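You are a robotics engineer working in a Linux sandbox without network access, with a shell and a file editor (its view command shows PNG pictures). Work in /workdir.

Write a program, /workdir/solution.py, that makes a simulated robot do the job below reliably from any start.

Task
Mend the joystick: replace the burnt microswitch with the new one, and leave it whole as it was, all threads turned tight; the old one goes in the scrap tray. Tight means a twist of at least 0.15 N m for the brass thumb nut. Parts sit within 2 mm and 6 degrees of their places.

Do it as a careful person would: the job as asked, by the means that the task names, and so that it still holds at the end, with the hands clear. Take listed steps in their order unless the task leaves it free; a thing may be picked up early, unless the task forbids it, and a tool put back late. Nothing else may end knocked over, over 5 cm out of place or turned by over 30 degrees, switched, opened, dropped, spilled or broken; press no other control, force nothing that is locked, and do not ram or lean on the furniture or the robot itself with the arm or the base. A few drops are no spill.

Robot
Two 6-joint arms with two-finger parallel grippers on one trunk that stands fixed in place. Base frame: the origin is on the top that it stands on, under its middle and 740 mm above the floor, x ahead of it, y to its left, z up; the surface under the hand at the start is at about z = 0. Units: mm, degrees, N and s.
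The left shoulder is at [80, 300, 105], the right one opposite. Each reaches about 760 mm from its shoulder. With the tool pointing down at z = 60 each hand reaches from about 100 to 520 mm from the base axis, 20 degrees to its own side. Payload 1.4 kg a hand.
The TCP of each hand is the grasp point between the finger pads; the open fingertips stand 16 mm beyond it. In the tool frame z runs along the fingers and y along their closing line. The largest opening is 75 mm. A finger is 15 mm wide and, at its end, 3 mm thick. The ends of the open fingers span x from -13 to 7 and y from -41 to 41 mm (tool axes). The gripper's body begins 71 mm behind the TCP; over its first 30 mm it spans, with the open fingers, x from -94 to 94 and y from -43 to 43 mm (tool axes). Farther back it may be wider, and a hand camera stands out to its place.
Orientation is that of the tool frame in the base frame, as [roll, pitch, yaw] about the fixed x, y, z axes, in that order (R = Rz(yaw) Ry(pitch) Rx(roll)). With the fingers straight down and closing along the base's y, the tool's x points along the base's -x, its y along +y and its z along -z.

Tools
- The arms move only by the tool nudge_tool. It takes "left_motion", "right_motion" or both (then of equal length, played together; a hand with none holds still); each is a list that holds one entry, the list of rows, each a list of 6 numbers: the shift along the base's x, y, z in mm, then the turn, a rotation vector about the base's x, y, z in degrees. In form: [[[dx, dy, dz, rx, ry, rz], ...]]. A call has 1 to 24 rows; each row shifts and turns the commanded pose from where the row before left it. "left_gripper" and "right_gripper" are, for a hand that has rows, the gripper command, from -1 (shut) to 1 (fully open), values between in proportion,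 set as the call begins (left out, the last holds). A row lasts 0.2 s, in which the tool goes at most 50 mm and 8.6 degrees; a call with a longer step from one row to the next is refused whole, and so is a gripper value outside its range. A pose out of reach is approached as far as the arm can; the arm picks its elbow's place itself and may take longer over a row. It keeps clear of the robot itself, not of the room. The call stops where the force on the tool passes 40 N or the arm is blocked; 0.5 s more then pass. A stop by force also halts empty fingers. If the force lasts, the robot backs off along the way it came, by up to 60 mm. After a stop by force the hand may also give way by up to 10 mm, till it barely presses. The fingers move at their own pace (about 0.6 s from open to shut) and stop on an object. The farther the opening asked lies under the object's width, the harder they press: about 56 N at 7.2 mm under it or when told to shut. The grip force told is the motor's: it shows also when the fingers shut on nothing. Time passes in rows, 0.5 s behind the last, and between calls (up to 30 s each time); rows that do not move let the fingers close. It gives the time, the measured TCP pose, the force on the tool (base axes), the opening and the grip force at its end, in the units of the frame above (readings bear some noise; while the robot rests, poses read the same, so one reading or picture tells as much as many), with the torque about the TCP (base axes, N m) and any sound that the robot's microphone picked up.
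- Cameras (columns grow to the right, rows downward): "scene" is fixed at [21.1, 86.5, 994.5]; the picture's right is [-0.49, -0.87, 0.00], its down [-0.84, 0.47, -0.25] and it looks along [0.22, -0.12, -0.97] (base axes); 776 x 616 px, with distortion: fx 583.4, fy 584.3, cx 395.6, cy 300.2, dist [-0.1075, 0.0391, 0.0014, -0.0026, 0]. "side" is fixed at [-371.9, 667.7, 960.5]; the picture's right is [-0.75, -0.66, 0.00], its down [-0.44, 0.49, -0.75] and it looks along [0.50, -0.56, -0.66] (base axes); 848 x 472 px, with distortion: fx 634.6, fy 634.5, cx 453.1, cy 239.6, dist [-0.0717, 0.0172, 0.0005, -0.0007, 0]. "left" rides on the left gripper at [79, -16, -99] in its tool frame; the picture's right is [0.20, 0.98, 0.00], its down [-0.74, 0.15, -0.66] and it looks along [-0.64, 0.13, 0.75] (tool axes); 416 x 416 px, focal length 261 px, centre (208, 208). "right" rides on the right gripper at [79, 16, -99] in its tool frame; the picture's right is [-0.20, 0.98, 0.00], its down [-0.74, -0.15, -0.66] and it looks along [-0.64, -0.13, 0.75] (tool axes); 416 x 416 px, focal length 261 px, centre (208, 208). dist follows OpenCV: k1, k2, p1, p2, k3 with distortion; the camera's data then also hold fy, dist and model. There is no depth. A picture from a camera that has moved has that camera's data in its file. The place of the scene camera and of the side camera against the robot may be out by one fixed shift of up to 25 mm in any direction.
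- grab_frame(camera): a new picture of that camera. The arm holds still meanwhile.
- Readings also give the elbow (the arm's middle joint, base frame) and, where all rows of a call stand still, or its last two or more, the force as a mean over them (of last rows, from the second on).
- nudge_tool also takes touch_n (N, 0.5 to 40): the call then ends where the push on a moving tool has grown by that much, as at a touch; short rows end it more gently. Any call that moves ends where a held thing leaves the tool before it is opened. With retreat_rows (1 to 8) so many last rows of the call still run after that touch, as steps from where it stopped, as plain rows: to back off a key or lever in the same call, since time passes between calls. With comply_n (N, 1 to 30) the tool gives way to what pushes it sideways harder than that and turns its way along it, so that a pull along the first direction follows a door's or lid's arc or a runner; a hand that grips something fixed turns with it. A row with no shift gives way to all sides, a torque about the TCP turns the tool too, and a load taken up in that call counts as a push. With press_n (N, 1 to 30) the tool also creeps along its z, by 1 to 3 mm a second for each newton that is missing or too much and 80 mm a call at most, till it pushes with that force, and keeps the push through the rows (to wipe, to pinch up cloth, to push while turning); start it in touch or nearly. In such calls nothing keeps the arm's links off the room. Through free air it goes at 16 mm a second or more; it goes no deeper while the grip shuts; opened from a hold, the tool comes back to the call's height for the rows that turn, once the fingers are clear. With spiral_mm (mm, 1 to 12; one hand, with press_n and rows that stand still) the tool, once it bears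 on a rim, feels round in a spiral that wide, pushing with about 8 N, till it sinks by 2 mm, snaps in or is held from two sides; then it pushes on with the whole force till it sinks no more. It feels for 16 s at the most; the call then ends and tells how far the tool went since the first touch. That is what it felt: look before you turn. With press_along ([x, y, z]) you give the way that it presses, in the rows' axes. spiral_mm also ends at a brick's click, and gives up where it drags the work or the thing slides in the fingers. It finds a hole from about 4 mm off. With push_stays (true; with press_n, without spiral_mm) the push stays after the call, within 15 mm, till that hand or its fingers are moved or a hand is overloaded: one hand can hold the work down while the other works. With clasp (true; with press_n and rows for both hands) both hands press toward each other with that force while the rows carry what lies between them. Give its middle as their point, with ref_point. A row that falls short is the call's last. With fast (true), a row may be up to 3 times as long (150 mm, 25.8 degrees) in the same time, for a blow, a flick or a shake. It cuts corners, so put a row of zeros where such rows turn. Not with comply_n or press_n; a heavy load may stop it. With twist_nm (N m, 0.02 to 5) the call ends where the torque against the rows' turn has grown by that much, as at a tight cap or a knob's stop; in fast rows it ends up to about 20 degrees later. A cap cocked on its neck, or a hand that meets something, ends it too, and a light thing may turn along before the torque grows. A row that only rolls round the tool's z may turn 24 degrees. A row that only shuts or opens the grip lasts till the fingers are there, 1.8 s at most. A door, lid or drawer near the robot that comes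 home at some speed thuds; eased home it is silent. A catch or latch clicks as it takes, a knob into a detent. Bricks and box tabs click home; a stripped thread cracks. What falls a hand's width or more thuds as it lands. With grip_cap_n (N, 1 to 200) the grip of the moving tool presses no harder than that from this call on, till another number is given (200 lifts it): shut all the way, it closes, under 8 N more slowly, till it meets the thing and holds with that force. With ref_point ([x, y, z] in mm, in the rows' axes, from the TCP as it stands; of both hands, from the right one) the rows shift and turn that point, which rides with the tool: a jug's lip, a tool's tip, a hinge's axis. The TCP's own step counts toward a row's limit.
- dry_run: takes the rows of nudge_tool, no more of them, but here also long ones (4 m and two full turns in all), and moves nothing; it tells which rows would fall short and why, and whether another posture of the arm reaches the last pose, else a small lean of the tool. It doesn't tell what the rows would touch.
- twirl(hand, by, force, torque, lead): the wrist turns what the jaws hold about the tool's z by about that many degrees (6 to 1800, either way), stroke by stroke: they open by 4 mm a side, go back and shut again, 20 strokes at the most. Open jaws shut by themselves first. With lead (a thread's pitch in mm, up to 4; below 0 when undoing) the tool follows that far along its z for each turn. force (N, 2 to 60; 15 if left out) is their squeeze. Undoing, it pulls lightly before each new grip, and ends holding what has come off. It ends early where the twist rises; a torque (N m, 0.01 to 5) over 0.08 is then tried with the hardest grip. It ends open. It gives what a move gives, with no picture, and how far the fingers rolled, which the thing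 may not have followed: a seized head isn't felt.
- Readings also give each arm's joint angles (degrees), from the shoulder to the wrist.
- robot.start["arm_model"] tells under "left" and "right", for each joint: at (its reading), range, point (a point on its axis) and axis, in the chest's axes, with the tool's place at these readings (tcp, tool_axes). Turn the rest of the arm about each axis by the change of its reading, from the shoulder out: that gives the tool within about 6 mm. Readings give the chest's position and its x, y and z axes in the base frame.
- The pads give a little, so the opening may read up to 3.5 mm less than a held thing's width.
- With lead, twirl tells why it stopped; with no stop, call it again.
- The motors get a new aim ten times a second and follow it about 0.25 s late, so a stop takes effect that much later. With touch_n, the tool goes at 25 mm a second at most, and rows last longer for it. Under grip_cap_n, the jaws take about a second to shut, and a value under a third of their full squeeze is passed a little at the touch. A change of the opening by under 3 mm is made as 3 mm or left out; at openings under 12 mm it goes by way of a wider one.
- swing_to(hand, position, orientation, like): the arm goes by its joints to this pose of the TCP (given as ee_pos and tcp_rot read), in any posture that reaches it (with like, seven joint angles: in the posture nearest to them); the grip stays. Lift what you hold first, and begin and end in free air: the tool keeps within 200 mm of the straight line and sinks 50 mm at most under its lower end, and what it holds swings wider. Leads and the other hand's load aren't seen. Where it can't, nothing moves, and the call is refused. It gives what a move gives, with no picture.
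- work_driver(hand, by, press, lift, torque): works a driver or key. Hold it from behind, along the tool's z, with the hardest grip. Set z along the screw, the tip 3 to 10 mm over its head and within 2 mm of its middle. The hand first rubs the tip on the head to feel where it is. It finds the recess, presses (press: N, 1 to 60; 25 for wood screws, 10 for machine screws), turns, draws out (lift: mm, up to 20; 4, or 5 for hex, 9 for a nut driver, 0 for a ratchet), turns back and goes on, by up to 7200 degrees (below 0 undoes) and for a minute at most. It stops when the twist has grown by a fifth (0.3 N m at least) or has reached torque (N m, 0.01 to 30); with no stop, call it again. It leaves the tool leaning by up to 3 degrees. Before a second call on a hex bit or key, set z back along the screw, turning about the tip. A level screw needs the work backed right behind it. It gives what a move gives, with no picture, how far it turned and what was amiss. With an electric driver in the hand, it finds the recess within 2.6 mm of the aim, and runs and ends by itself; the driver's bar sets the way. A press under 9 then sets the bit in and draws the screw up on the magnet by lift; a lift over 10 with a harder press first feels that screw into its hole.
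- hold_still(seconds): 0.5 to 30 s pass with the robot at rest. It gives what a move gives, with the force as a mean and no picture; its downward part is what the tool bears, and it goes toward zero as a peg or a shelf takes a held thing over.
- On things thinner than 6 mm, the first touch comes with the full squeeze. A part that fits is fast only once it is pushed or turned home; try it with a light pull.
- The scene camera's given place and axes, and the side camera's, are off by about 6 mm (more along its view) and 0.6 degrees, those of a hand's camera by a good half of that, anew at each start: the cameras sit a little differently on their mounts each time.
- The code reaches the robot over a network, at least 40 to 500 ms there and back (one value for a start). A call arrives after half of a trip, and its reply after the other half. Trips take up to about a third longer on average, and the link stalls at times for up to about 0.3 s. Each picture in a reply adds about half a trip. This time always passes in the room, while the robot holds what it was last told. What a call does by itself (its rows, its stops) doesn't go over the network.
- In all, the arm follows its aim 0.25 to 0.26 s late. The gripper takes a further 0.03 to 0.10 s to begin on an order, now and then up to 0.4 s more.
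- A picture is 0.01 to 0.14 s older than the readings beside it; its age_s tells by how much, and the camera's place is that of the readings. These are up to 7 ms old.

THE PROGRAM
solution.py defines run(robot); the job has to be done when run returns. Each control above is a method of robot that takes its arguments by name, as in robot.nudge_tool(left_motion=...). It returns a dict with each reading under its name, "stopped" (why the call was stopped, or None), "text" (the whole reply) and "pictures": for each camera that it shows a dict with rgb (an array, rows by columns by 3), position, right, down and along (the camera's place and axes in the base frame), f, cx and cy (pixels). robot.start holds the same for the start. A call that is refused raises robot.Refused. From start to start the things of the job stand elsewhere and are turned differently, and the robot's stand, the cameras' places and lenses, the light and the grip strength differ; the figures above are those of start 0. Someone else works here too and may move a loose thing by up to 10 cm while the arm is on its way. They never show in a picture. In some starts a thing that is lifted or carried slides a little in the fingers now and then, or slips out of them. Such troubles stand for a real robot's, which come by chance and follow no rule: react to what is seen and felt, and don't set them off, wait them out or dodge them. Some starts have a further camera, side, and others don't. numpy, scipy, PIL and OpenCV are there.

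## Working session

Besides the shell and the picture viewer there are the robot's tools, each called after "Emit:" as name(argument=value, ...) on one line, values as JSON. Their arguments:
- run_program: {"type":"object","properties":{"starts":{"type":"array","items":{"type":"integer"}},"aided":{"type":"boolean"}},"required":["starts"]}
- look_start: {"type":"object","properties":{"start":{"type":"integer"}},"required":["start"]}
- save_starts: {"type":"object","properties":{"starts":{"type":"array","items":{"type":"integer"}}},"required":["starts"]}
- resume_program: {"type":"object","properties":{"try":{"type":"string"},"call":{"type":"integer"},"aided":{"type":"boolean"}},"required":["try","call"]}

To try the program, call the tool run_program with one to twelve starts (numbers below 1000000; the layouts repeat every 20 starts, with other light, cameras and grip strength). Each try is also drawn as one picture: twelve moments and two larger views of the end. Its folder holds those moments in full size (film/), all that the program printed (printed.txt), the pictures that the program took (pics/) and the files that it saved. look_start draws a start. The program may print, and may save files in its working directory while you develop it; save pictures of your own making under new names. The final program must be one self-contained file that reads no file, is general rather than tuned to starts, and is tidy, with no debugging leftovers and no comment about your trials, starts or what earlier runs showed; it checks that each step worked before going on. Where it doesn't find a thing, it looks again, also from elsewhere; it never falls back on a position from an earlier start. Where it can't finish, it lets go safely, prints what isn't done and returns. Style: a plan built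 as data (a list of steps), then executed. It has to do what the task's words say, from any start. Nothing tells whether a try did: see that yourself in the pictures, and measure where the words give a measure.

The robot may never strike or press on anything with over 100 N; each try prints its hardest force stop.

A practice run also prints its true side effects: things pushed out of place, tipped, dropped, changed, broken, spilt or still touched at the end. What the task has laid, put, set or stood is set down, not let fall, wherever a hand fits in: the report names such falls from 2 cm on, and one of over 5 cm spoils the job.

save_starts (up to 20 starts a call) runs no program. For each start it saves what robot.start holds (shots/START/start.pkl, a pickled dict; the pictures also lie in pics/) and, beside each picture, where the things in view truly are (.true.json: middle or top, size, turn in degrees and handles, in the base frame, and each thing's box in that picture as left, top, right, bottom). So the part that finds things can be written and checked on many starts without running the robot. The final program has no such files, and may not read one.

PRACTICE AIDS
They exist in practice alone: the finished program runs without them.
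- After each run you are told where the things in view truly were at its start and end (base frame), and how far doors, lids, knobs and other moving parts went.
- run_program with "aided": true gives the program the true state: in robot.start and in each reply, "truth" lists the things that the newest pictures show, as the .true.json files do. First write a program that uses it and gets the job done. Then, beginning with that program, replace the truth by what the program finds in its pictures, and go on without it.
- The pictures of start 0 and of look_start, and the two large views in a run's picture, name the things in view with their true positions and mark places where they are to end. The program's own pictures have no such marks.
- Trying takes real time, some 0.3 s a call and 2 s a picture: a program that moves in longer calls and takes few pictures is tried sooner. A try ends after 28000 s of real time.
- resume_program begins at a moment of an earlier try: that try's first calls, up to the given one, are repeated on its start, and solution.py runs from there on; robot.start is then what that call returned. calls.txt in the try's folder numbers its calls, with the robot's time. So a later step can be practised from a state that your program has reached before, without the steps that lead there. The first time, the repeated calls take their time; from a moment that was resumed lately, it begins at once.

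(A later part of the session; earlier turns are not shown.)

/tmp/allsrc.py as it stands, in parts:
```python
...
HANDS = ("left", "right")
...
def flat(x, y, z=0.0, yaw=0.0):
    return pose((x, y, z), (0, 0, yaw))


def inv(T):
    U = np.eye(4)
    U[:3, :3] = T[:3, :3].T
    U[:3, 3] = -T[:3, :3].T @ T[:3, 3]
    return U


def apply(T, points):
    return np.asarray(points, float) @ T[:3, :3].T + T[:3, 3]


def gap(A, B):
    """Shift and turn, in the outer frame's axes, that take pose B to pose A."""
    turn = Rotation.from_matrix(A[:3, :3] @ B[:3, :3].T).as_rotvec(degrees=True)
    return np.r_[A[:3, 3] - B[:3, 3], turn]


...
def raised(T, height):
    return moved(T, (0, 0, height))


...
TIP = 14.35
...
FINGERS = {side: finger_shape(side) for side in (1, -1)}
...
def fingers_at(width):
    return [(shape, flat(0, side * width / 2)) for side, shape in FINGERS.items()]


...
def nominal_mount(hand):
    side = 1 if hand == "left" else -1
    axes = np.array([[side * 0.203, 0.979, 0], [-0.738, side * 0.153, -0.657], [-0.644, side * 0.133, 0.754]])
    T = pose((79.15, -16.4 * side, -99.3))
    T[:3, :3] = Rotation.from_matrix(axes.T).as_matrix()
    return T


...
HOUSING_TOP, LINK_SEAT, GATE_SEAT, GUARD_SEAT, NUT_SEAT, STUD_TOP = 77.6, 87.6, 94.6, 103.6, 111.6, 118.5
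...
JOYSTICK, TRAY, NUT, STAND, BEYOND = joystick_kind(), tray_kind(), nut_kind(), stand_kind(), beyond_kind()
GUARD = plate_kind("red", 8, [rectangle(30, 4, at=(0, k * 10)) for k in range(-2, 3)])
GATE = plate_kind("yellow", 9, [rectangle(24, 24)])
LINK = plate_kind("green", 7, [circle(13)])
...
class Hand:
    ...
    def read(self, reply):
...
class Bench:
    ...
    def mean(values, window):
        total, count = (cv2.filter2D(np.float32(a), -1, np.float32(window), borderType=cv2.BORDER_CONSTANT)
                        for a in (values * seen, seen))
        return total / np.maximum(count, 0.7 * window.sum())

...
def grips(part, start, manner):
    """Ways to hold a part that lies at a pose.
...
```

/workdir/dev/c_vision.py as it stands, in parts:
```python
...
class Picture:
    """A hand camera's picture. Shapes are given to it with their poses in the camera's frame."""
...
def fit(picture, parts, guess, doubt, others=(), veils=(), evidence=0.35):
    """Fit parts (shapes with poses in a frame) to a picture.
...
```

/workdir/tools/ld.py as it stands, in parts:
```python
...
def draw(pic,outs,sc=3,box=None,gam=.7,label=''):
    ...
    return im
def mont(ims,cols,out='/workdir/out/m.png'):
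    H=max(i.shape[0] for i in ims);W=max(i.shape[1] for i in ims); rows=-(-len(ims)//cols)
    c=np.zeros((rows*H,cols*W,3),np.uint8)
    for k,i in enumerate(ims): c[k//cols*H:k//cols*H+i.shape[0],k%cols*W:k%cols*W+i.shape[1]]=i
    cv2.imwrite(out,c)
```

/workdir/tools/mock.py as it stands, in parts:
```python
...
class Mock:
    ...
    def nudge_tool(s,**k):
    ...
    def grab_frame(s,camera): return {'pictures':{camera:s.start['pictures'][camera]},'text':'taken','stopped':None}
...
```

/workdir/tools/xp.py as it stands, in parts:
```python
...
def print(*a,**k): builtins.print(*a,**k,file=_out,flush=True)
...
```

View /workdir/runs/023_start2001/film.png

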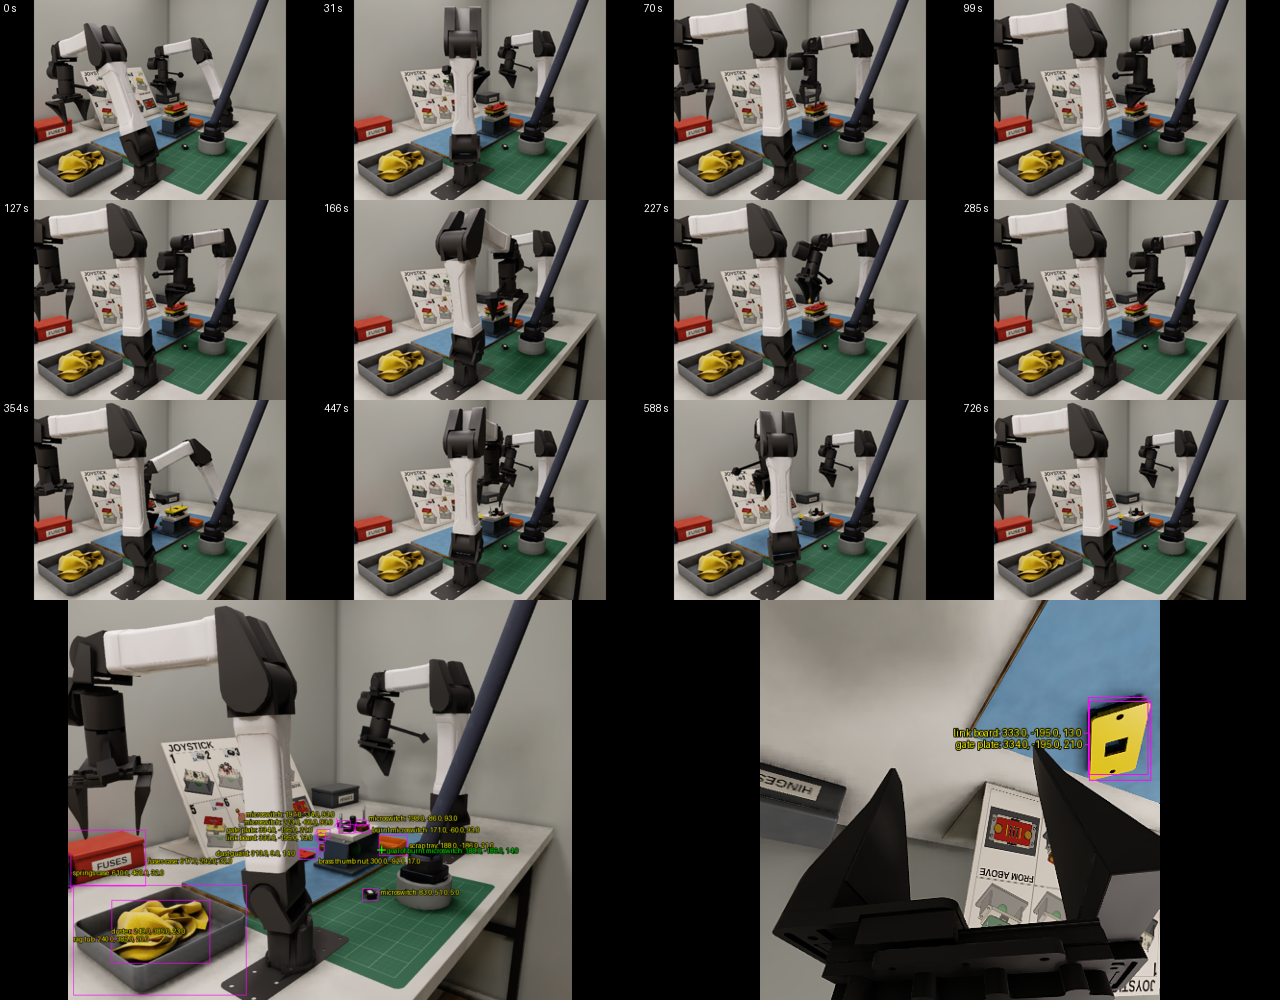

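```bash
cd /workdir; ls runs/023_start2001 runs/023_start2001/film; ls runs/023_start2001/pics | head -5; ls runs/023_start2001/pics | wc -l; sed -n 150,158p runs/023_start2001/calls.txt | cut -c1-400; cat runs/023_start2001/pics/$(ls runs/023_start2001/pics | grep json | sed -n 20p) | cut -c1-600
```

```text
runs/023_start2001:
calls.txt
film
film.png
pics
printed.txt
solution.py

runs/023_start2001/film:
00_0s.png
01_31s.png
02_70s.png
03_99s.png
04_127s.png
05_166s.png
06_227s.png
07_285s.png
08_354s.png
09_447s.png
10_588s.png
11_726s.png
000_left.json
000_left.png
000_right.json
000_right.png
000_scene.json
224
150 351.9 s nudge_tool
151 352.8 s nudge_tool
152 353.8 s nudge_tool
153 355.7 s nudge_tool
154 355.9 s grab_frame
155 359.3 s nudge_tool
156 359.4 s grab_frame
157 361.9 s nudge_tool
158 364.1 s nudge_tool
{"position": [165.2, 62.5, 249.6], "right": [0.9268, 0.3755, 0.0046], "down": [0.2902, -0.7239, 0.6259], "along": [0.2384, -0.5788, -0.7799], "f": 260.7, "cx": 208.0, "cy": 208.0, "age_s": 0.047}
```

```bash
cd /workdir && cat > tools/pm.py <<'E'
# montage of a try's own pictures: pm.py RUN from to [cols] [scale] [x,y,w,h]
import sys,glob,cv2,numpy as np,os,json
d='/workdir/runs/'+sys.argv[1]; a,b=int(sys.argv[2]),int(sys.argv[3]); cols=int(sys.argv[4]) if len(sys.argv)>4 else 4; sc=float(sys.argv[5]) if len(sys.argv)>5 else .8
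box=eval(sys.argv[6]) if len(sys.argv)>6 else (0,0,416,416)
fs=[f for f in sorted(glob.glob(d+'/pics/*.png')) if a<=int(os.path.basename(f)[:3])<=b and 'scene' not in f and 'side' not in f]; ims=[]
for f in fs:
    im=cv2.imread(f)[box[1]:box[1]+box[3],box[0]:box[0]+box[2]]; im=cv2.resize((255*(im/255.)**.7).astype(np.uint8),None,fx=sc,fy=sc,interpolation=cv2.INTER_CUBIC); cv2.putText(im,os.path.basename(f)[:5],(4,14),0,.5,(0,0,255),1); ims.append(im)
H,W=ims[0].shape[:2]; c=np.zeros((-(-len(ims)//cols)*H,cols*W,3),np.uint8)
for k,i in enumerate(ims): c[k//cols*H:k//cols*H+H,k%cols*W:k%cols*W+W]=i
cv2.imwrite('/workdir/out/m.png',c); print(len(ims))
E
ls runs/023_start2001/pics | grep png | tr '\n' ' ' | cut -c1-900; grep -c grab runs/023_start2001/calls.txt; awk '/grab/{n++; if($2>330 && $2<460) printf "%d:%s@%s ", n,$1,$2}' runs/023_start2001/calls.txt
```

```text
000_left.png 000_right.png 000_scene.png 000_side.png 001_left.png 003_right.png 006_left.png 007_right.png 011_left.png 015_right.png 019_left.png 023_right.png 025_right.png 029_left.png 035_right.png 039_right.png 041_right.png 043_right.png 047_right.png 057_right.png 067_right.png 086_right.png 090_left.png 092_left.png 096_right.png 100_left.png 102_left.png 106_right.png 109_right.png 111_right.png 114_right.png 117_right.png 120_right.png 127_right.png 129_right.png 132_right.png 136_right.png 144_right.png 153_right.png 164_right.png 170_right.png 173_right.png 176_right.png 179_right.png 181_right.png 188_right.png 190_right.png 193_right.png 195_right.png 198_right.png 201_right.png 207_right.png 209_right.png 210_right.png 213_right.png 219_right.png 221_right.png 223_right.png 226_left.png 229_left.png 232_right.png 235_left.png 238_left.png 240_left.png 243_right.png 247_le
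108
37:138@333.1 38:140@336.2 39:143@341.1 40:146@345.2 41:148@348.4 42:154@355.9 43:156@359.4 44:159@364.2 45:161@366.8 46:164@371.3 47:166@375.4 48:172@383.2 49:174@387.5 50:175@387.8 51:178@392.7 52:183@399.0 53:185@401.8 54:187@407.2 55:190@417.4 56:192@421.5 57:195@432.2 58:198@443.2 59:200@446.9 60:202@451.7 
```

```bash
cd /workdir && python3 tools/pm.py 023_start2001 190 213 3 1.0
```

```text
9
```

View /workdir/out/m.png

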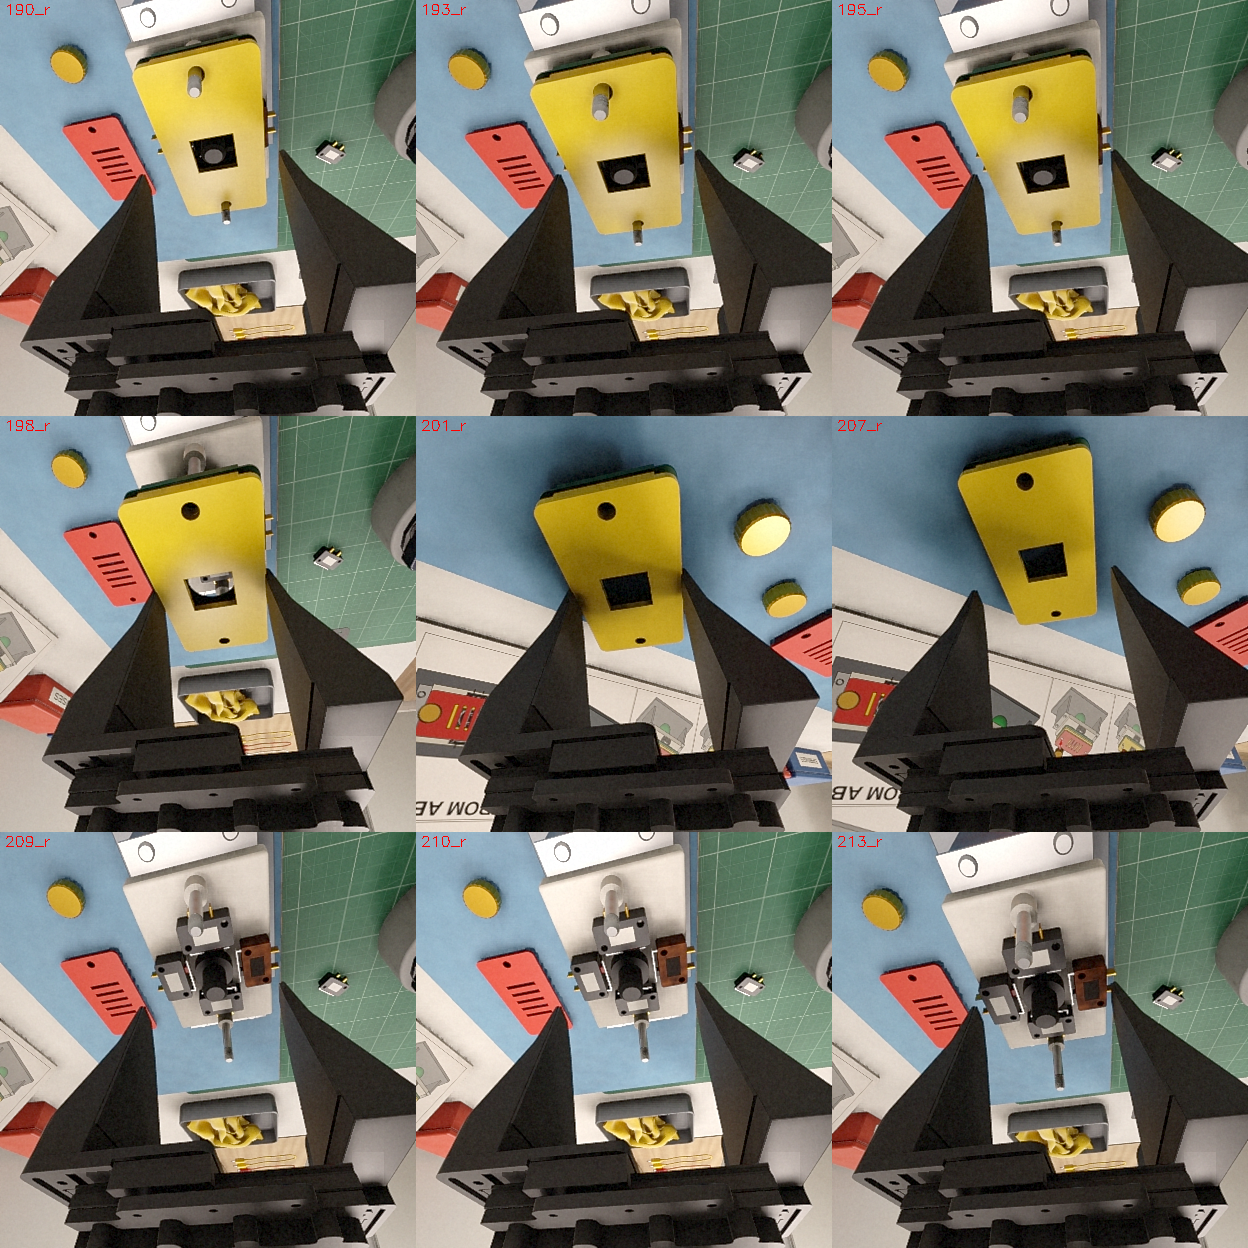

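```bash
cd /workdir && cat > tools/pk.py <<'E'
exec(open('/workdir/tools/ld.py').read())
import os
def load(run,name):
    f=f'/workdir/runs/{run}/pics/{name}'; d=json.load(open(f+'.json')); d['rgb']=cv2.imread(f+'.png')[...,::-1]; return Picture(d)
E
cat > /tmp/a.py <<'E'
exec(open('/workdir/tools/pk.py').read())
R='023_start2001'; N=nominal_mount('right'); outs=[]
for n,w in (('003',74.9),('007',74.9),('015',74.9),('190',70),('193',70),('195',70),('209',70),('213',70)):
    p=load(R,n+'_right')
    best=max(((fit(p,fingers_at(ww),inv(N),np.diag([3,3,3,.25,.25,.25])**2),ww) for ww in ((w,) if w>74 else np.arange(w-2,w+2.1,.5))),key=lambda x:x[0].amount)
    f,ww=best; print(n,ww,'%.2f %d'%(f.share,f.amount),gap(inv(f.T),N)); outs.append(draw(p,[f.outline],sc=1))
    if n=='007': M=inv(f.T)
    if n in('190','193','195'):
        grip=next(grips(type('P',(),dict(kind=GATE,rest=0))(),np.eye(4),0))
        up={'190':21,'193':0,'195':0}[n]
        for flip in (0,180):
            G=inv(M)@inv(raised(grip.T,up))@flat(0,0,0,flip)
            g=fit(p,[(GATE.shape,np.eye(4)),(LINK.shape,flat(0,0,-7)),(JOYSTICK.shape,flat(0,0,-GATE_SEAT))],G,np.diag([5,5,5,3,3,3])**2,veils=[(s,inv(M)@T) for s,T in fingers_at(ww)])
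            for m,nm in((M,'start'),(inv(f.T),'now')):
                T=inv(g.T)@inv(m); print('   ',nm,'%.2f %d'%(g.share,g.amount),'tips',[apply(T,(x,s*28,TIP)).round(1) for s in(1,-1) for x in(-5.7,5.7)])
            break
        outs[-1]=draw(p,[f.outline,g.outline],sc=1)
mont(outs,4)
E
python3 /tmp/a.py
```

```text
003 74.9 0.79 83 [-3.96 -2.72 -2.55  0.14 -0.09 -0.2 ]
007 74.9 0.79 83 [-3.97 -2.7  -2.49  0.1  -0.1  -0.15]
015 74.9 0.79 83 [-3.95 -2.68 -2.44  0.1  -0.11 -0.15]
190 70.5 0.76 80 [-3.29 -2.62 -3.42  0.11 -0.15 -0.18]
    start 0.71 145 tips [array([25.8, -4. , 25.9]), array([25.8,  7.3, 24.1]), array([-30.2,  -3.9,  25.8]), array([-30.2,   7.3,  24. ])]
    now 0.71 145 tips [array([25.7, -4.7, 25. ]), array([25.7,  6.6, 23.2]), array([-30.3,  -4.6,  24.8]), array([-30.3,   6.6,  23.1])]
193 72.0 0.78 82 [-1.67 -2.3  -5.91  0.17 -0.19 -0.22]
    start 0.72 143 tips [array([29.3, -6. ,  7.5]), array([29.2,  5.2,  5.6]), array([-26.7,  -6.4,   7.6]), array([-26.8,   4.8,   5.6])]
    now 0.72 143 tips [array([28.9, -8.7,  4.4]), array([28.9,  2.5,  2.5]), array([-27.1,  -9. ,   4.4]), array([-27.1,   2.2,   2.4])]
195 71.5 0.77 82 [-2.14 -2.42 -4.97  0.15 -0.22 -0.2 ]
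    start 0.71 145 tips [array([27.7, -5. ,  7.7]), array([27.7,  6.2,  5.7]), array([-28.3,  -5. ,   7.9]), array([-28.3,   6.2,   5.8])]
    now 0.71 145 tips [array([27.4, -7.1,  5.4]), array([27.5,  4.2,  3.4]), array([-28.6,  -7. ,   5.5]), array([-28.5,   4.3,   3.5])]
209 71.5 0.79 83 [-2.2  -2.44 -4.88  0.14 -0.2  -0.2 ]
213 71.5 0.82 86 [-2.13 -2.41 -4.94  0.12 -0.24 -0.18]
```

View /workdir/out/m.png

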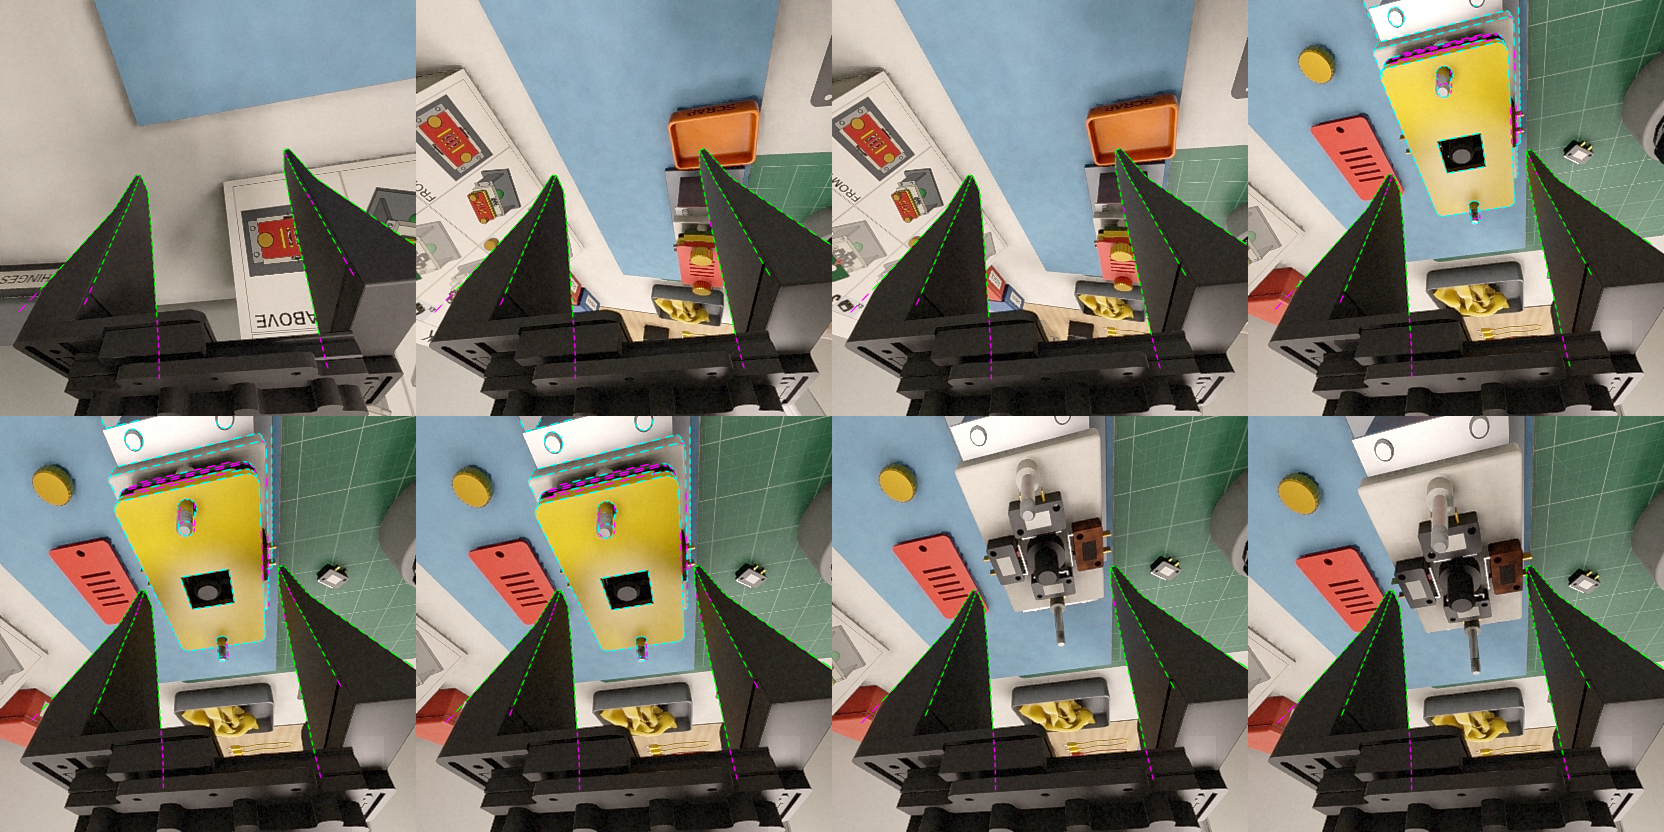

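```bash
cd /workdir && sed -n 156,176p runs/023_start2001/calls.txt | tr '\n' ';'; cat > /tmp/a.py <<'E'
exec(open('/workdir/tools/pk.py').read())
R='023_start2001'; N=nominal_mount('right'); outs=[]
p=load(R,'007_right'); M=inv(fit(p,fingers_at(74.9),inv(N),np.diag([3,3,3,.25,.25,.25])**2).T)
grip=next(grips(type('P',(),dict(kind=GATE,rest=0))(),np.eye(4),0))
for n,kind in (('179',GUARD),('181',GUARD),('195',GATE),('198',GATE),('201',GATE)):
    p=load(R,n+'_right'); print(n,p.read_pose[:3,3])
    G=inv(M)@inv(grip.T); w=70 if n=='195' else 55.5
    g=fit(p,[(kind.shape,np.eye(4))],G,np.diag([3,3,4,3,3,3])**2,veils=[(s,inv(M)@T) for s,T in fingers_at(w)])
    T=inv(g.T)@inv(M); print('   %.2f %d'%(g.share,g.amount),'tips',[apply(T,(x,s*28,TIP)).round(1) for s in(1,-1) for x in(-5.7,5.7)])
    f=fit(p,fingers_at(w),inv(M),np.diag([.01]*6)**2)
    outs.append(draw(p,[g.outline,f.outline],sc=3,box=(105,30,200,210)))
mont(outs[1:],2)
E
python3 /tmp/a.py
```

```text
156 359.4 s grab_frame;157 361.9 s nudge_tool;158 364.1 s nudge_tool;159 364.2 s grab_frame;160 366.6 s nudge_tool;161 366.8 s grab_frame;162 368.0 s nudge_tool;163 371.1 s nudge_tool;164 371.3 s grab_frame;165 375.2 s nudge_tool;166 375.4 s grab_frame;167 377.0 s nudge_tool;168 379.0 s nudge_tool;169 379.9 s nudge_tool;170 380.9 s nudge_tool;171 383.0 s nudge_tool;172 383.2 s grab_frame;173 387.3 s nudge_tool;174 387.5 s grab_frame;175 387.8 s grab_frame;176 390.2 s nudge_tool;179 [ 176.1 -156.9  235.8]
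   0.89 116 tips [array([27.9, -6.2,  6.4]), array([27.9,  5. ,  4.3]), array([-28.1,  -6.3,   7. ]), array([-28.1,   4.9,   4.9])]
181 [284.4 -82.4 131.3]
   0.89 116 tips [array([27.9, -6.2,  6.3]), array([27.9,  5. ,  4.2]), array([-28.1,  -6.3,   6.9]), array([-28.1,   4.9,   4.8])]
195 [ 173.1 -157.5  206.6]
   0.88 86 tips [array([27.6, -5.4,  7. ]), array([27.6,  5.8,  5. ]), array([-28.4,  -5.3,   7.8]), array([-28.4,   5.9,   5.7])]
198 [ 175.8 -157.5  234.5]
   0.90 79 tips [array([27.9, -5.4,  6.3]), array([27.9,  5.8,  4.3]), array([-28.1,  -5.5,   6.9]), array([-28.1,   5.7,   4.8])]
201 [ 248.6 -253.3  128.1]
   0.90 79 tips [array([27.9, -5.4,  6.3]), array([27.9,  5.8,  4.2]), array([-28.1,  -5.6,   6.9]), array([-28.1,   5.6,   4.8])]
```

View /workdir/out/m.png

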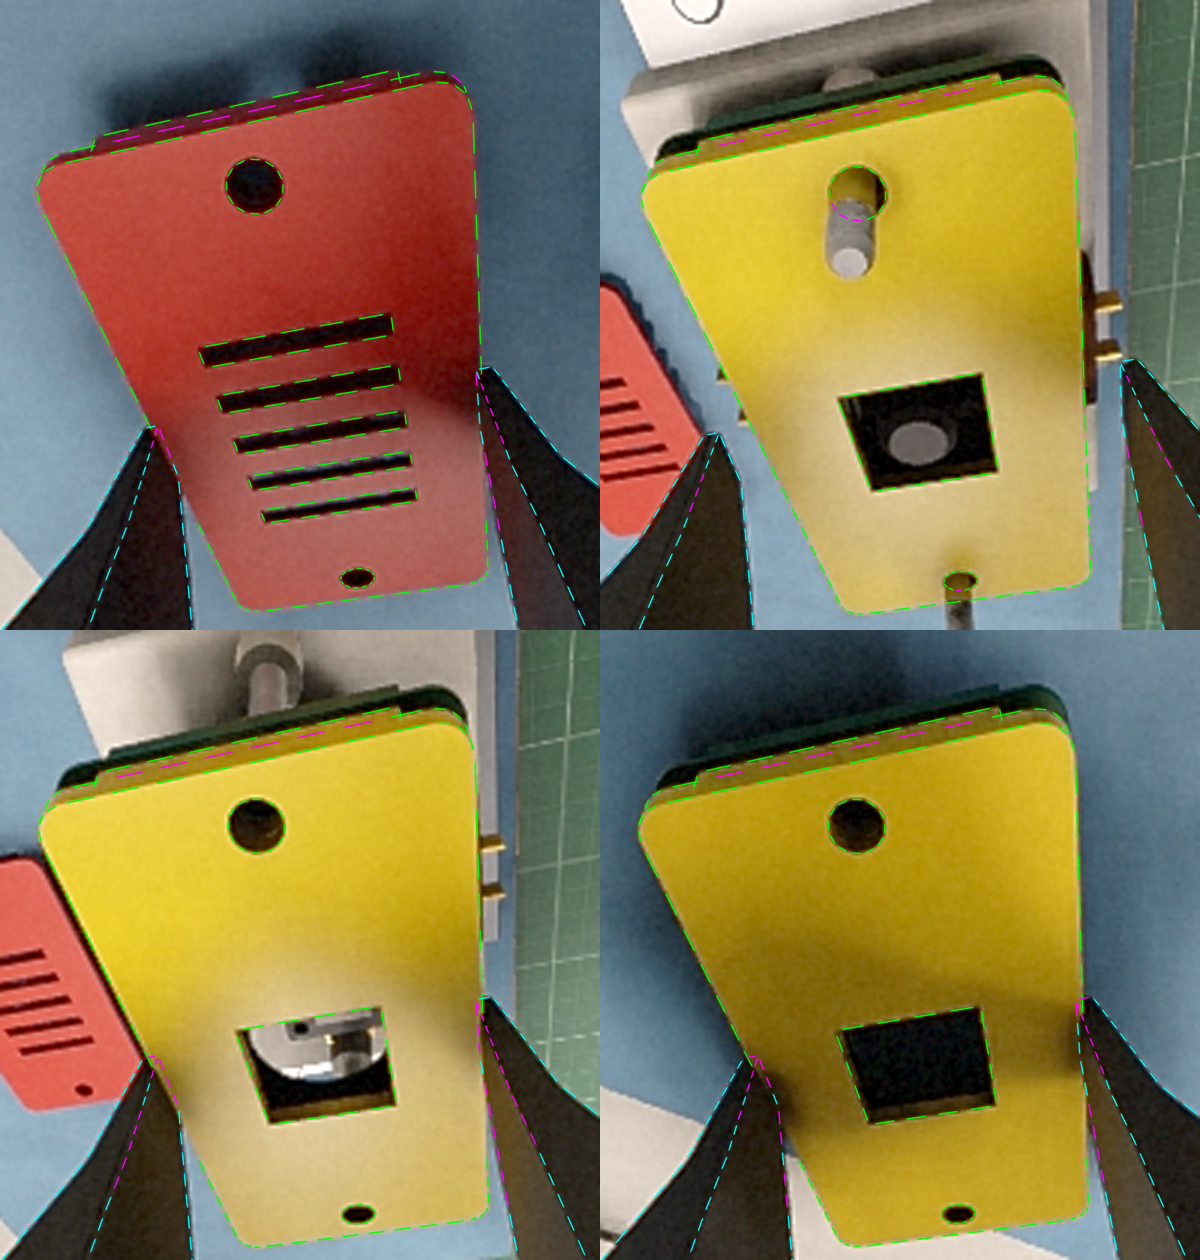

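```bash
cd /workdir && cat > /tmp/b.py <<'E'
exec(open('/workdir/tools/ld.py').read())
def width_fit(p,M,w):
    ws=w+np.arange(-2,2.01,1.); tot=[]
    out=[]
    for side in (1,-1):
        f=fit(p,[(FINGERS[side],flat(0,side*w/2))],inv(M),np.diag([.01,1.2,.01,.001,.001,.001])**2)
        out.append((side*f.step[1] if f.step is not None else np.nan,f.share))
    return out[0][0]+out[1][0]
for run in sys.argv[1:]:
    start,log=pickle.load(open(f'/workdir/runs/{run}/log.pkl','rb')); shots=pickle.load(open(f'/workdir/runs/{run}/shots.pkl','rb'))
    for k,hand in enumerate(HANDS):
        M=shots[-1]['state']['hands'][k]['mount']; rows={}
        for s in shots:
            if s['hand']!=hand: continue
            h=s['state']['hands'][k]; key=(round(h['width']/4),h['squeeze']>2.5)
            if len(rows.setdefault(key,[]))<3: rows[key].append((h['width'],width_fit(Picture(log[s['n']-1][2]['pictures'][hand]),M,h['width'])))
        print(run[4:],hand,gap(M,nominal_mount(hand))[:3],' '.join('%.1f%s:%+.2f'%(np.mean([a for a,b in v]),'h'*key[1],np.median([b for a,b in v])) for key,v in sorted(rows.items())))
E
export OMP_NUM_THREADS=1; python3 /tmp/b.py 022_start108 022_start119 022_start200 022_start202 > /tmp/o1 2>&1 & python3 /tmp/b.py 022_start1113 022_start1101 022_start1213 022_start211 > /tmp/o2 2>&1; wait; cat /tmp/o1 /tmp/o2; python3 - <<'E'
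import json,glob
print({(t['name'],tuple(t['size'])) for f in glob.glob('/workdir/shots/1/pics/*.true.json') for t in json.load(open(f))['things'] if 'size' in t and any(k in t['name'] for k in('link','gate','guard','nut','switch'))})
E
```

```text
start108 left [-3.17  4.67  5.36] 23.2h:-0.32 27.4h:-0.05 37.2:-0.26 39.9:-0.07 74.9:+0.02
start108 right [-5.94  1.59  0.26] 23.2h:-0.12 27.4h:+0.15 39.9:+0.11 55.0h:-0.08 69.9:+0.19 74.9:+0.04
start119 left [ 2.74 -1.65 -2.05] 75.0:-0.02
start119 right [-0.58 -1.62  1.89] 23.1h:+0.05 27.4h:+0.05 39.9:-0.00 55.0h:+0.12 70.0:+0.15 75.0:+0.02
start200 left [-2.15  0.74  4.11] 23.2h:-0.02 27.7h:-0.13 39.9:-0.05 55.2h:-0.04 69.9:+0.09 70.2:+0.06 75.0:+0.03
start200 right [-2.83  3.73  2.2 ] 23.1h:-0.16 27.6h:-0.08 39.9:+0.06 55.2h:-0.01 69.6:+0.04 70.2:-0.01 75.0:+0.01
start202 left [0.18 0.54 1.45] 23.1h:+0.02 27.5h:-0.06 40.0:-0.12 55.0h:-0.00 70.2:+0.02 75.0:+0.01
start202 right [-1.16 -0.15 -0.74] 75.0:-0.01
start1113 left [-1.49  2.86  1.34] 27.5h:+0.08 38.0:-0.02 75.1:+0.00
start1113 right [-2.89 -1.11  2.38] 23.1h:+0.01 27.5h:+0.02 40.0:+0.03 55.1h:+0.06 69.5:+0.11 70.4:-0.02 75.1:+0.01
start1101 left [ 3.32  6.49 -2.09] 27.5h:+0.05 38.2:+0.02 75.1:+0.01
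start1101 right [-3.88 -0.35 -2.49] 23.0h:+0.03 27.5h:+0.10 40.1:-0.03 55.1h:+0.09 69.4:+0.20 70.0:+0.23 75.1:-0.01
start1213 left [-0.89 -1.46  0.74] 27.5h:-0.15 38.1:-0.24 54.9h:+0.02 61.9:+0.03 70.0:-0.08 74.9:+0.01
start1213 right [ 0.35  0.48 -0.19] 23.2h:-0.17 27.6h:-0.21 37.4:+0.06 39.9:+0.01 54.9h:+0.05 70.2:-0.12 74.9:+0.01
start211 left [ 0.73 -1.16 -3.28] 23.1h:-0.12 27.3h:+0.01 37.8:+0.08 40.0:-0.06 55.1h:-0.07 69.9:+0.13 70.2:-0.03 75.1:-0.02
start211 right [-1.97  1.8  -2.79] 27.0h:+0.08 38.1:-0.10 75.1:-0.00
{('burnt microswitch', (28.0, 24.0, 10.0)), ('gate plate', (106.0, 56.0, 9.0)), ('microswitch', (28.0, 24.0, 10.0)), ('dust guard', (106.0, 56.0, 8.0)), ('brass thumb nut', (24.0, 24.0, 13.0)), ('link board', (106.0, 56.0, 7.0))}
```

```bash
cd /workdir && cat > tools/e5.py <<'E'
exec(open('/workdir/tools/pk.py').read())
def run(robot):
    N=nominal_mount('right'); M=inv(fit(load('023_start2001','007_right'),fingers_at(74.9),inv(N),np.diag([3,3,3,.25,.25,.25])**2).T)
    grip=next(grips(type('P',(),dict(kind=GATE,rest=0))(),np.eye(4),0))
    def go(dz,g=None,n=None):
        n=n or max(1,int(abs(dz)/2.5)); k={} if g is None else dict(right_gripper=g/37.5-1)
        return robot.nudge_tool(right_motion=[[[0,0,dz/n,0,0,0]]*n],**k)
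    def see(tag,r):
        s=robot.grab_frame(camera='right'); p=Picture(s['pictures']['right']); w=r['right_grip_width']
        g=fit(p,[(GATE.shape,np.eye(4))],inv(M)@inv(grip.T),np.diag([3,3,4,3,3,3])**2,veils=[(s,inv(M)@T) for s,T in fingers_at(w)]); T=inv(g.T)@inv(M)
        print(tag,'z',r['right_ee_pos'][2],'w',w,r['right_gripper_force'],'F',r['right_contact_force'],'tips',[apply(T,(5.7,s*28,TIP))[2].round(1) for s in(1,-1)],[(t['name'][:4],t['centre'][2]) for t in s['truth'] if t['name'][:4] in('link','gate')])
    for up in (0,1.2,1.2,-2.4,-1.2,-1.2,-1.2,-1.2):
        if up: go(4+up); r=go(-4)
        see('shut',go(0,52.5)); see('  up',go(10)); go(-10); go(0,70)
E
echo "exec(open('/workdir/tools/e5.py').read())" > solution.py
```

```text
(no output)
```

Emit:
resume_program(try="023_start2001", call=161, aided=true)

```text
start 2001: the program ran to its end; ended at 424 s after 62 calls; force stops 0; side effects: none; picture: runs/024_start2001/film.png
truly, at the start (base frame, mm): microswitch middle [83.0, 51.0, 5.0], turned 141.0 degrees; microswitch middle [198.0, -34.0, 93.0], turned 0.0 degrees; link board middle [198.0, -60.0, 101.0], turned -90.0 degrees; gate plate middle [198.0, -60.0, 109.0], turned -90.0 degrees; dust guard middle [198.0, -60.0, 118.0], turned -90.0 degrees; brass thumb nut middle [198.0, -15.0, 128.0], turned -90.0 degrees; brass thumb nut middle [198.0, -105.0, 128.0], turned -90.0 degrees; burnt microswitch middle [172.0, -60.0, 93.0], turned 90.0 degrees; scrap tray top [188.0, -186.0, 14.0], turned 4.0 degrees; duster middle [249.0, 385.0, 23.0], its own corners [[237.0, 473.0, 25.0], [230.0, 387.0, 5.0], [210.0, 329.0, 10.0], [328.0, 386.0, 6.0]], 19% lying open; rag tub middle [240.0, 385.0, 20.0], turned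 -90.0 degrees; fuses case middle [617.0, 292.0, 32.0], turned -92.0 degrees; scrap tray middle [188.0, -186.0, 21.0], turned 4.0 degrees; joystick leaflet middle [564.0, -85.0, 133.0], turned -90.0 degrees; springs case middle [610.0, 460.0, 32.0], turned -87.0 degrees; joystick kit board middle [270.0, -60.0, 5.0], turned -90.0 degrees
truly, at the end (base frame, mm): microswitch middle [83.0, 51.0, 5.0], turned 141.0 degrees; microswitch middle [223.0, -60.0, 93.0], turned -90.0 degrees; microswitch middle [197.0, -34.0, 93.0], turned 0.0 degrees; link board middle [198.0, -61.0, 101.0], turned -90.0 degrees; gate plate middle [198.0, -61.0, 109.0], turned -90.0 degrees; dust guard middle [313.0, 9.0, 14.0], turned -90.0 degrees; brass thumb nut middle [278.0, -152.0, 17.0], turned 98.0 degrees; brass thumb nut middle [300.0, -92.0, 17.0], turned -152.0 degrees; burnt microswitch middle [172.0, -60.0, 93.0], turned 90.0 degrees; scrap tray top [188.0, -186.0, 14.0], turned 4.0 degrees; arcade joystick middle [198.0, -60.0, 70.0], turned -90.0 degrees; joystick kit board middle [270.0, -60.0, 5.0], turned -90.0 degrees; scrap tray middle [188.0, -186.0, 21.0], turned 4.0 degrees; duster middle [249.0, 385.0, 23.0], its own corners [[237.0, 473.0, 25.0], [230.0, 387.0, 5.0], [210.0, 329.0, 10.0], [328.0, 386.0, 6.0]], 19% lying open; rag tub middle [240.0, 385.0, 20.0], turned -90.0 degrees; springs case middle [610.0, 460.0, 32.0], turned -87.0 degrees
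shut z 128.5 w 55.0 23.8 F [-0.4, 0.1, 1.1] tips [np.float64(4.3), np.float64(5.0)] [('link', 101.0), ('gate', 109.0)]
  up z 134.2 w 55.0 23.2 F [-0.2, 0.4, -1.8] tips [np.float64(4.2), np.float64(5.0)] [('link', 107.0), ('gate', 114.0)]
shut z 129.1 w 55.0 23.4 F [0.0, 0.2, 0.8] tips [np.float64(4.9), np.float64(5.1)] [('link', 101.0), ('gate', 109.0)]
  up z 135.3 w 55.0 23.7 F [-0.7, -1.2, -1.6] tips [np.float64(5.0), np.float64(5.1)] [('link', 101.0), ('gate', 115.0)]
shut z 130.7 w 55.0 22.1 F [-1.0, -0.2, 2.7] tips [np.float64(6.5), np.float64(6.5)] [('link', 101.0), ('gate', 109.0)]
  up z 135.8 w 55.0 23.3 F [-0.9, -1.2, -0.5] tips [np.float64(6.5), np.float64(6.6)] [('link', 101.0), ('gate', 115.0)]
shut z 127.1 w 55.0 23.5 F [0.3, 1.6, 2.2] tips [np.float64(2.7), np.float64(2.7)] [('link', 101.0), ('gate', 109.0)]
  up z 132.9 w 55.0 23.0 F [-0.3, 0.1, -1.4] tips [np.float64(2.7), np.float64(2.7)] [('link', 107.0), ('gate', 115.0)]
shut z 126.4 w 55.0 23.3 F [0.3, 0.9, 0.9] tips [np.float64(2.0), np.float64(2.2)] [('link', 101.0), ('gate', 109.0)]
  up z 131.7 w 55.0 23.2 F [0.0, 0.0, -0.1] tips [np.float64(2.0), np.float64(2.2)] [('link', 101.0), ('gate', 114.0)]
shut z 124.2 w 55.4 23.7 F [-0.5, -0.1, 0.5] tips [np.float64(-0.1), np.float64(0.0)] [('link', 101.0), ('gate', 109.0)]
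  up z 130.6 w 55.4 23.4 F [-0.7, -0.5, -1.1] tips [np.float64(-0.1), np.float64(0.0)] [('link', 108.0), ('gate', 116.0)]
shut z 123.0 w 55.4 23.9 F [-0.3, -0.5, -0.3] tips [np.float64(-1.6), np.float64(-1.4)] [('link', 101.0), ('gate', 109.0)]
  up z 129.1 w 55.4 23.8 F [-0.9, 0.8, -0.9] tips [np.float64(-1.6), np.float64(-1.4)] [('link', 108.0), ('gate', 115.0)]
shut z 122.5 w 55.4 23.4 F [-1.0, 1.1, 1.5] tips [np.float64(-1.7), np.float64(-1.9)] [('link', 101.0), ('gate', 109.0)]
  up z 128.1 w 55.4 23.2 F [-0.1, -0.9, -0.7] tips [np.float64(-1.8), np.float64(-1.9)] [('link', 107.0), ('gate', 115.0)]
```

```bash
cd /workdir && cp final.py solution.py; for r in 2006 2007; do echo $r; ls runs/023_start$r/pics | grep png | sed 's/.png//;s/_left/l/;s/_right/r/' | tail -n +5 > /tmp/p$r; awk '/grab/{print $1"@"int($2)}' runs/023_start$r/calls.txt | paste -d: /tmp/p$r - | tail -n +58 | tr '\n' ' '; echo; done
```

```text
2006
251l:214@423 255r:217@437 258l:220@450 261l:222@457 263l:224@466 265l:226@474 268l:228@484 271r:231@499 275l:234@512 277l:236@520 279l:238@528 282l:240@537 284l:242@547 286l:244@556 290l:247@565 293r:250@575 296l:253@589 299l:255@599 301l:257@611 303l:259@622 306l:261@633 308l:263@646 310l:265@653 312l:267@664 316r:270@679 318r:272@687 320r:274@694 323r:277@704 326r:279@713 328r:281@720 331l:284@733 333l:286@742 337l:289@755 340r:292@771 343l:295@785 345l:297@792 348l:299@801 350l:301@811 352l:303@823 354l:305@834 358r:308@849 361l:311@864 363l:313@871 365l:315@882 368l:317@891 371l:320@901 374r:323@911 377l:326@924 380r:329@933 383r:331@940 385r:333@947 388r:336@957 390r:338@966 392r:340@973 394r:342@981 
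2007
254l:216@440 256l:218@443 259l:221@447 261l:223@453 263l:225@456 265l:227@458 273l:234@469 276r:237@478 280r:240@483 282r:242@486 285r:245@490 287r:247@493 289r:249@496 291r:251@499 293r:253@501 303r:262@518 305r:264@522 308r:267@527 311r:270@531 313r:272@535 316r:274@538 318r:276@541 324r:282@549 326r:284@555 329r:287@560 331r:289@562 334r:292@566 338r:295@571 340r:297@576 342r:299@581 344r:301@586 346r:303@591 348r:305@598 351r:307@603 353r:309@608 355r:311@615 358l:314@626 362r:317@638 365l:320@653 368r:323@665 372l:326@675 375r:329@687 377r:331@695 379r:333@699 381r:335@706 383r:337@711 386r:339@717 388r:341@723 390r:343@730 393l:346@738 395l:348@740 398r:351@750 400r:353@754 403r:355@763 405r:357@767 407r:359@779 410l:362@787 412l:364@792 414l:366@795 416l:368@802 420r:371@809 422r:373@814 424r:375@820 426r:377@826 428r:379@833 430r:381@840 434l:384@850 437r:387@861 439r:389@867 441r:391@873 444r:394@881 447l:397@894 450l:399@895 453r:402@906 455r:404@911 457r:406@918 459r:408@927 461r:410@933 463r:412@938 466r:414@945 468r:416@951 470r:418@956 
```

View /workdir/runs/023_start2006/film.png

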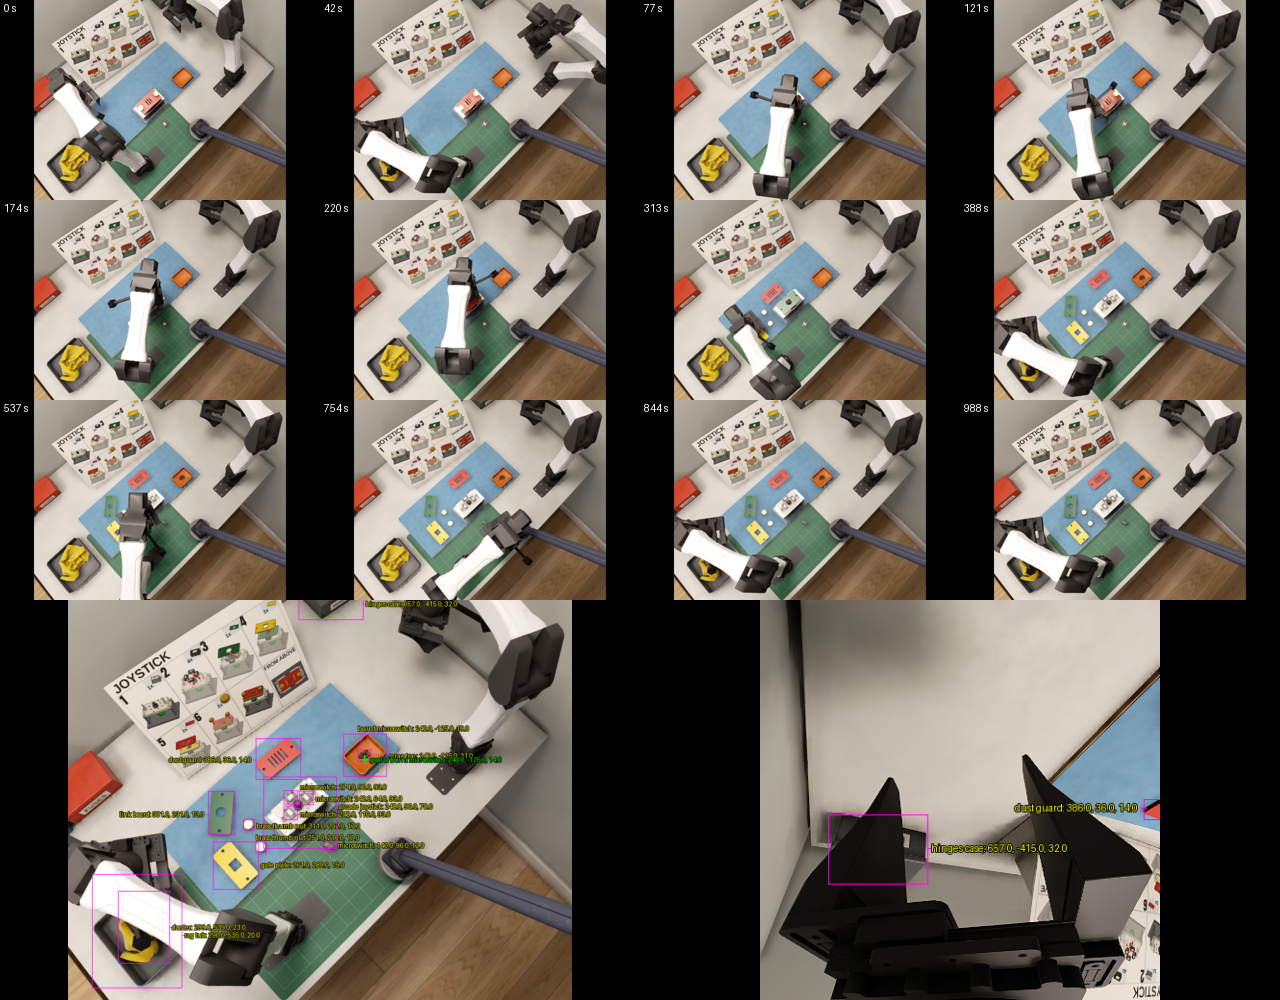

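```bash
cd /workdir && python3 tools/pm.py 023_start2006 236 268 4 0.75
```

```text
12
```

View /workdir/out/m.png

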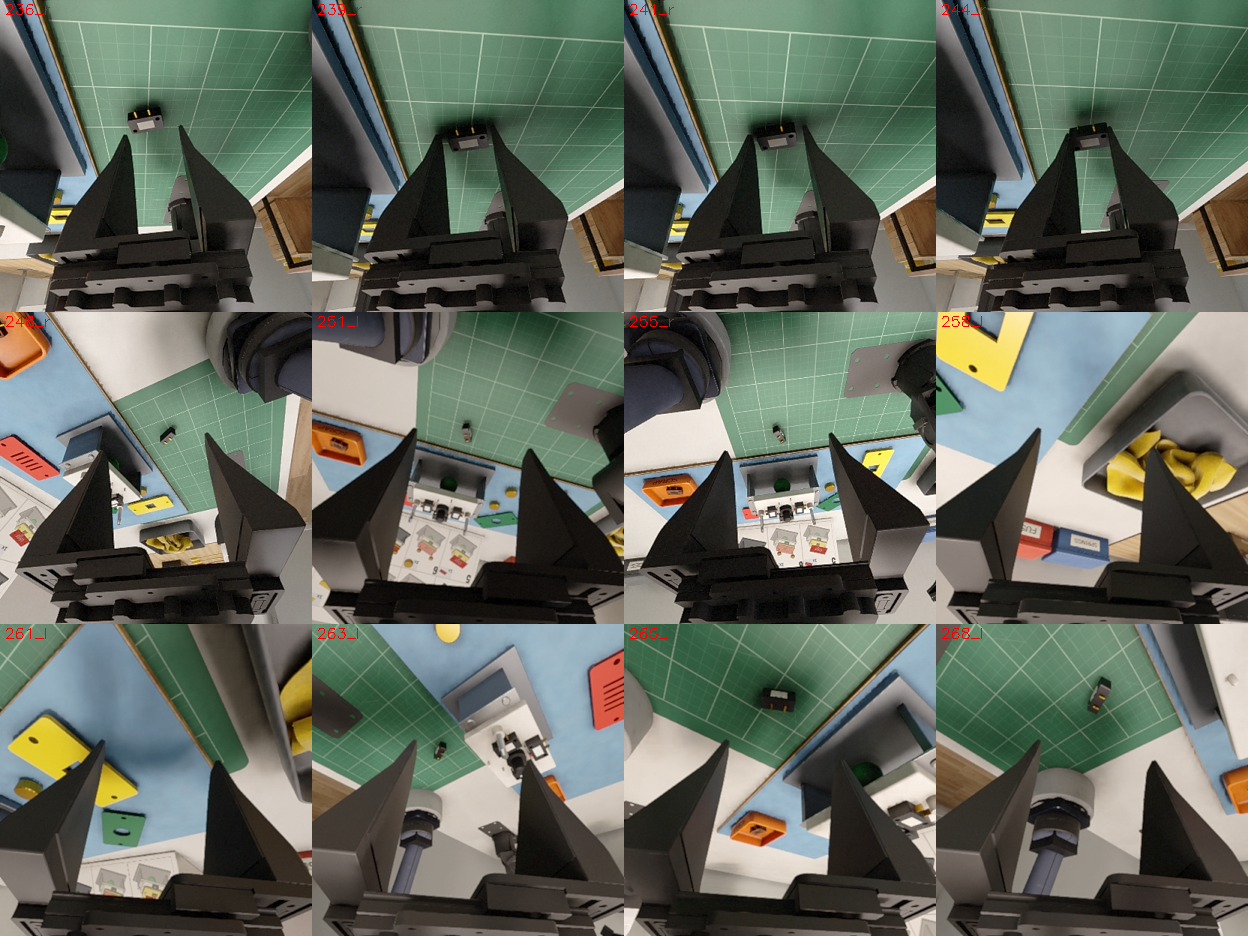

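```bash
cd /workdir && python3 tools/pm.py 023_start2007 326 355 4 0.75
```

```text
13
```

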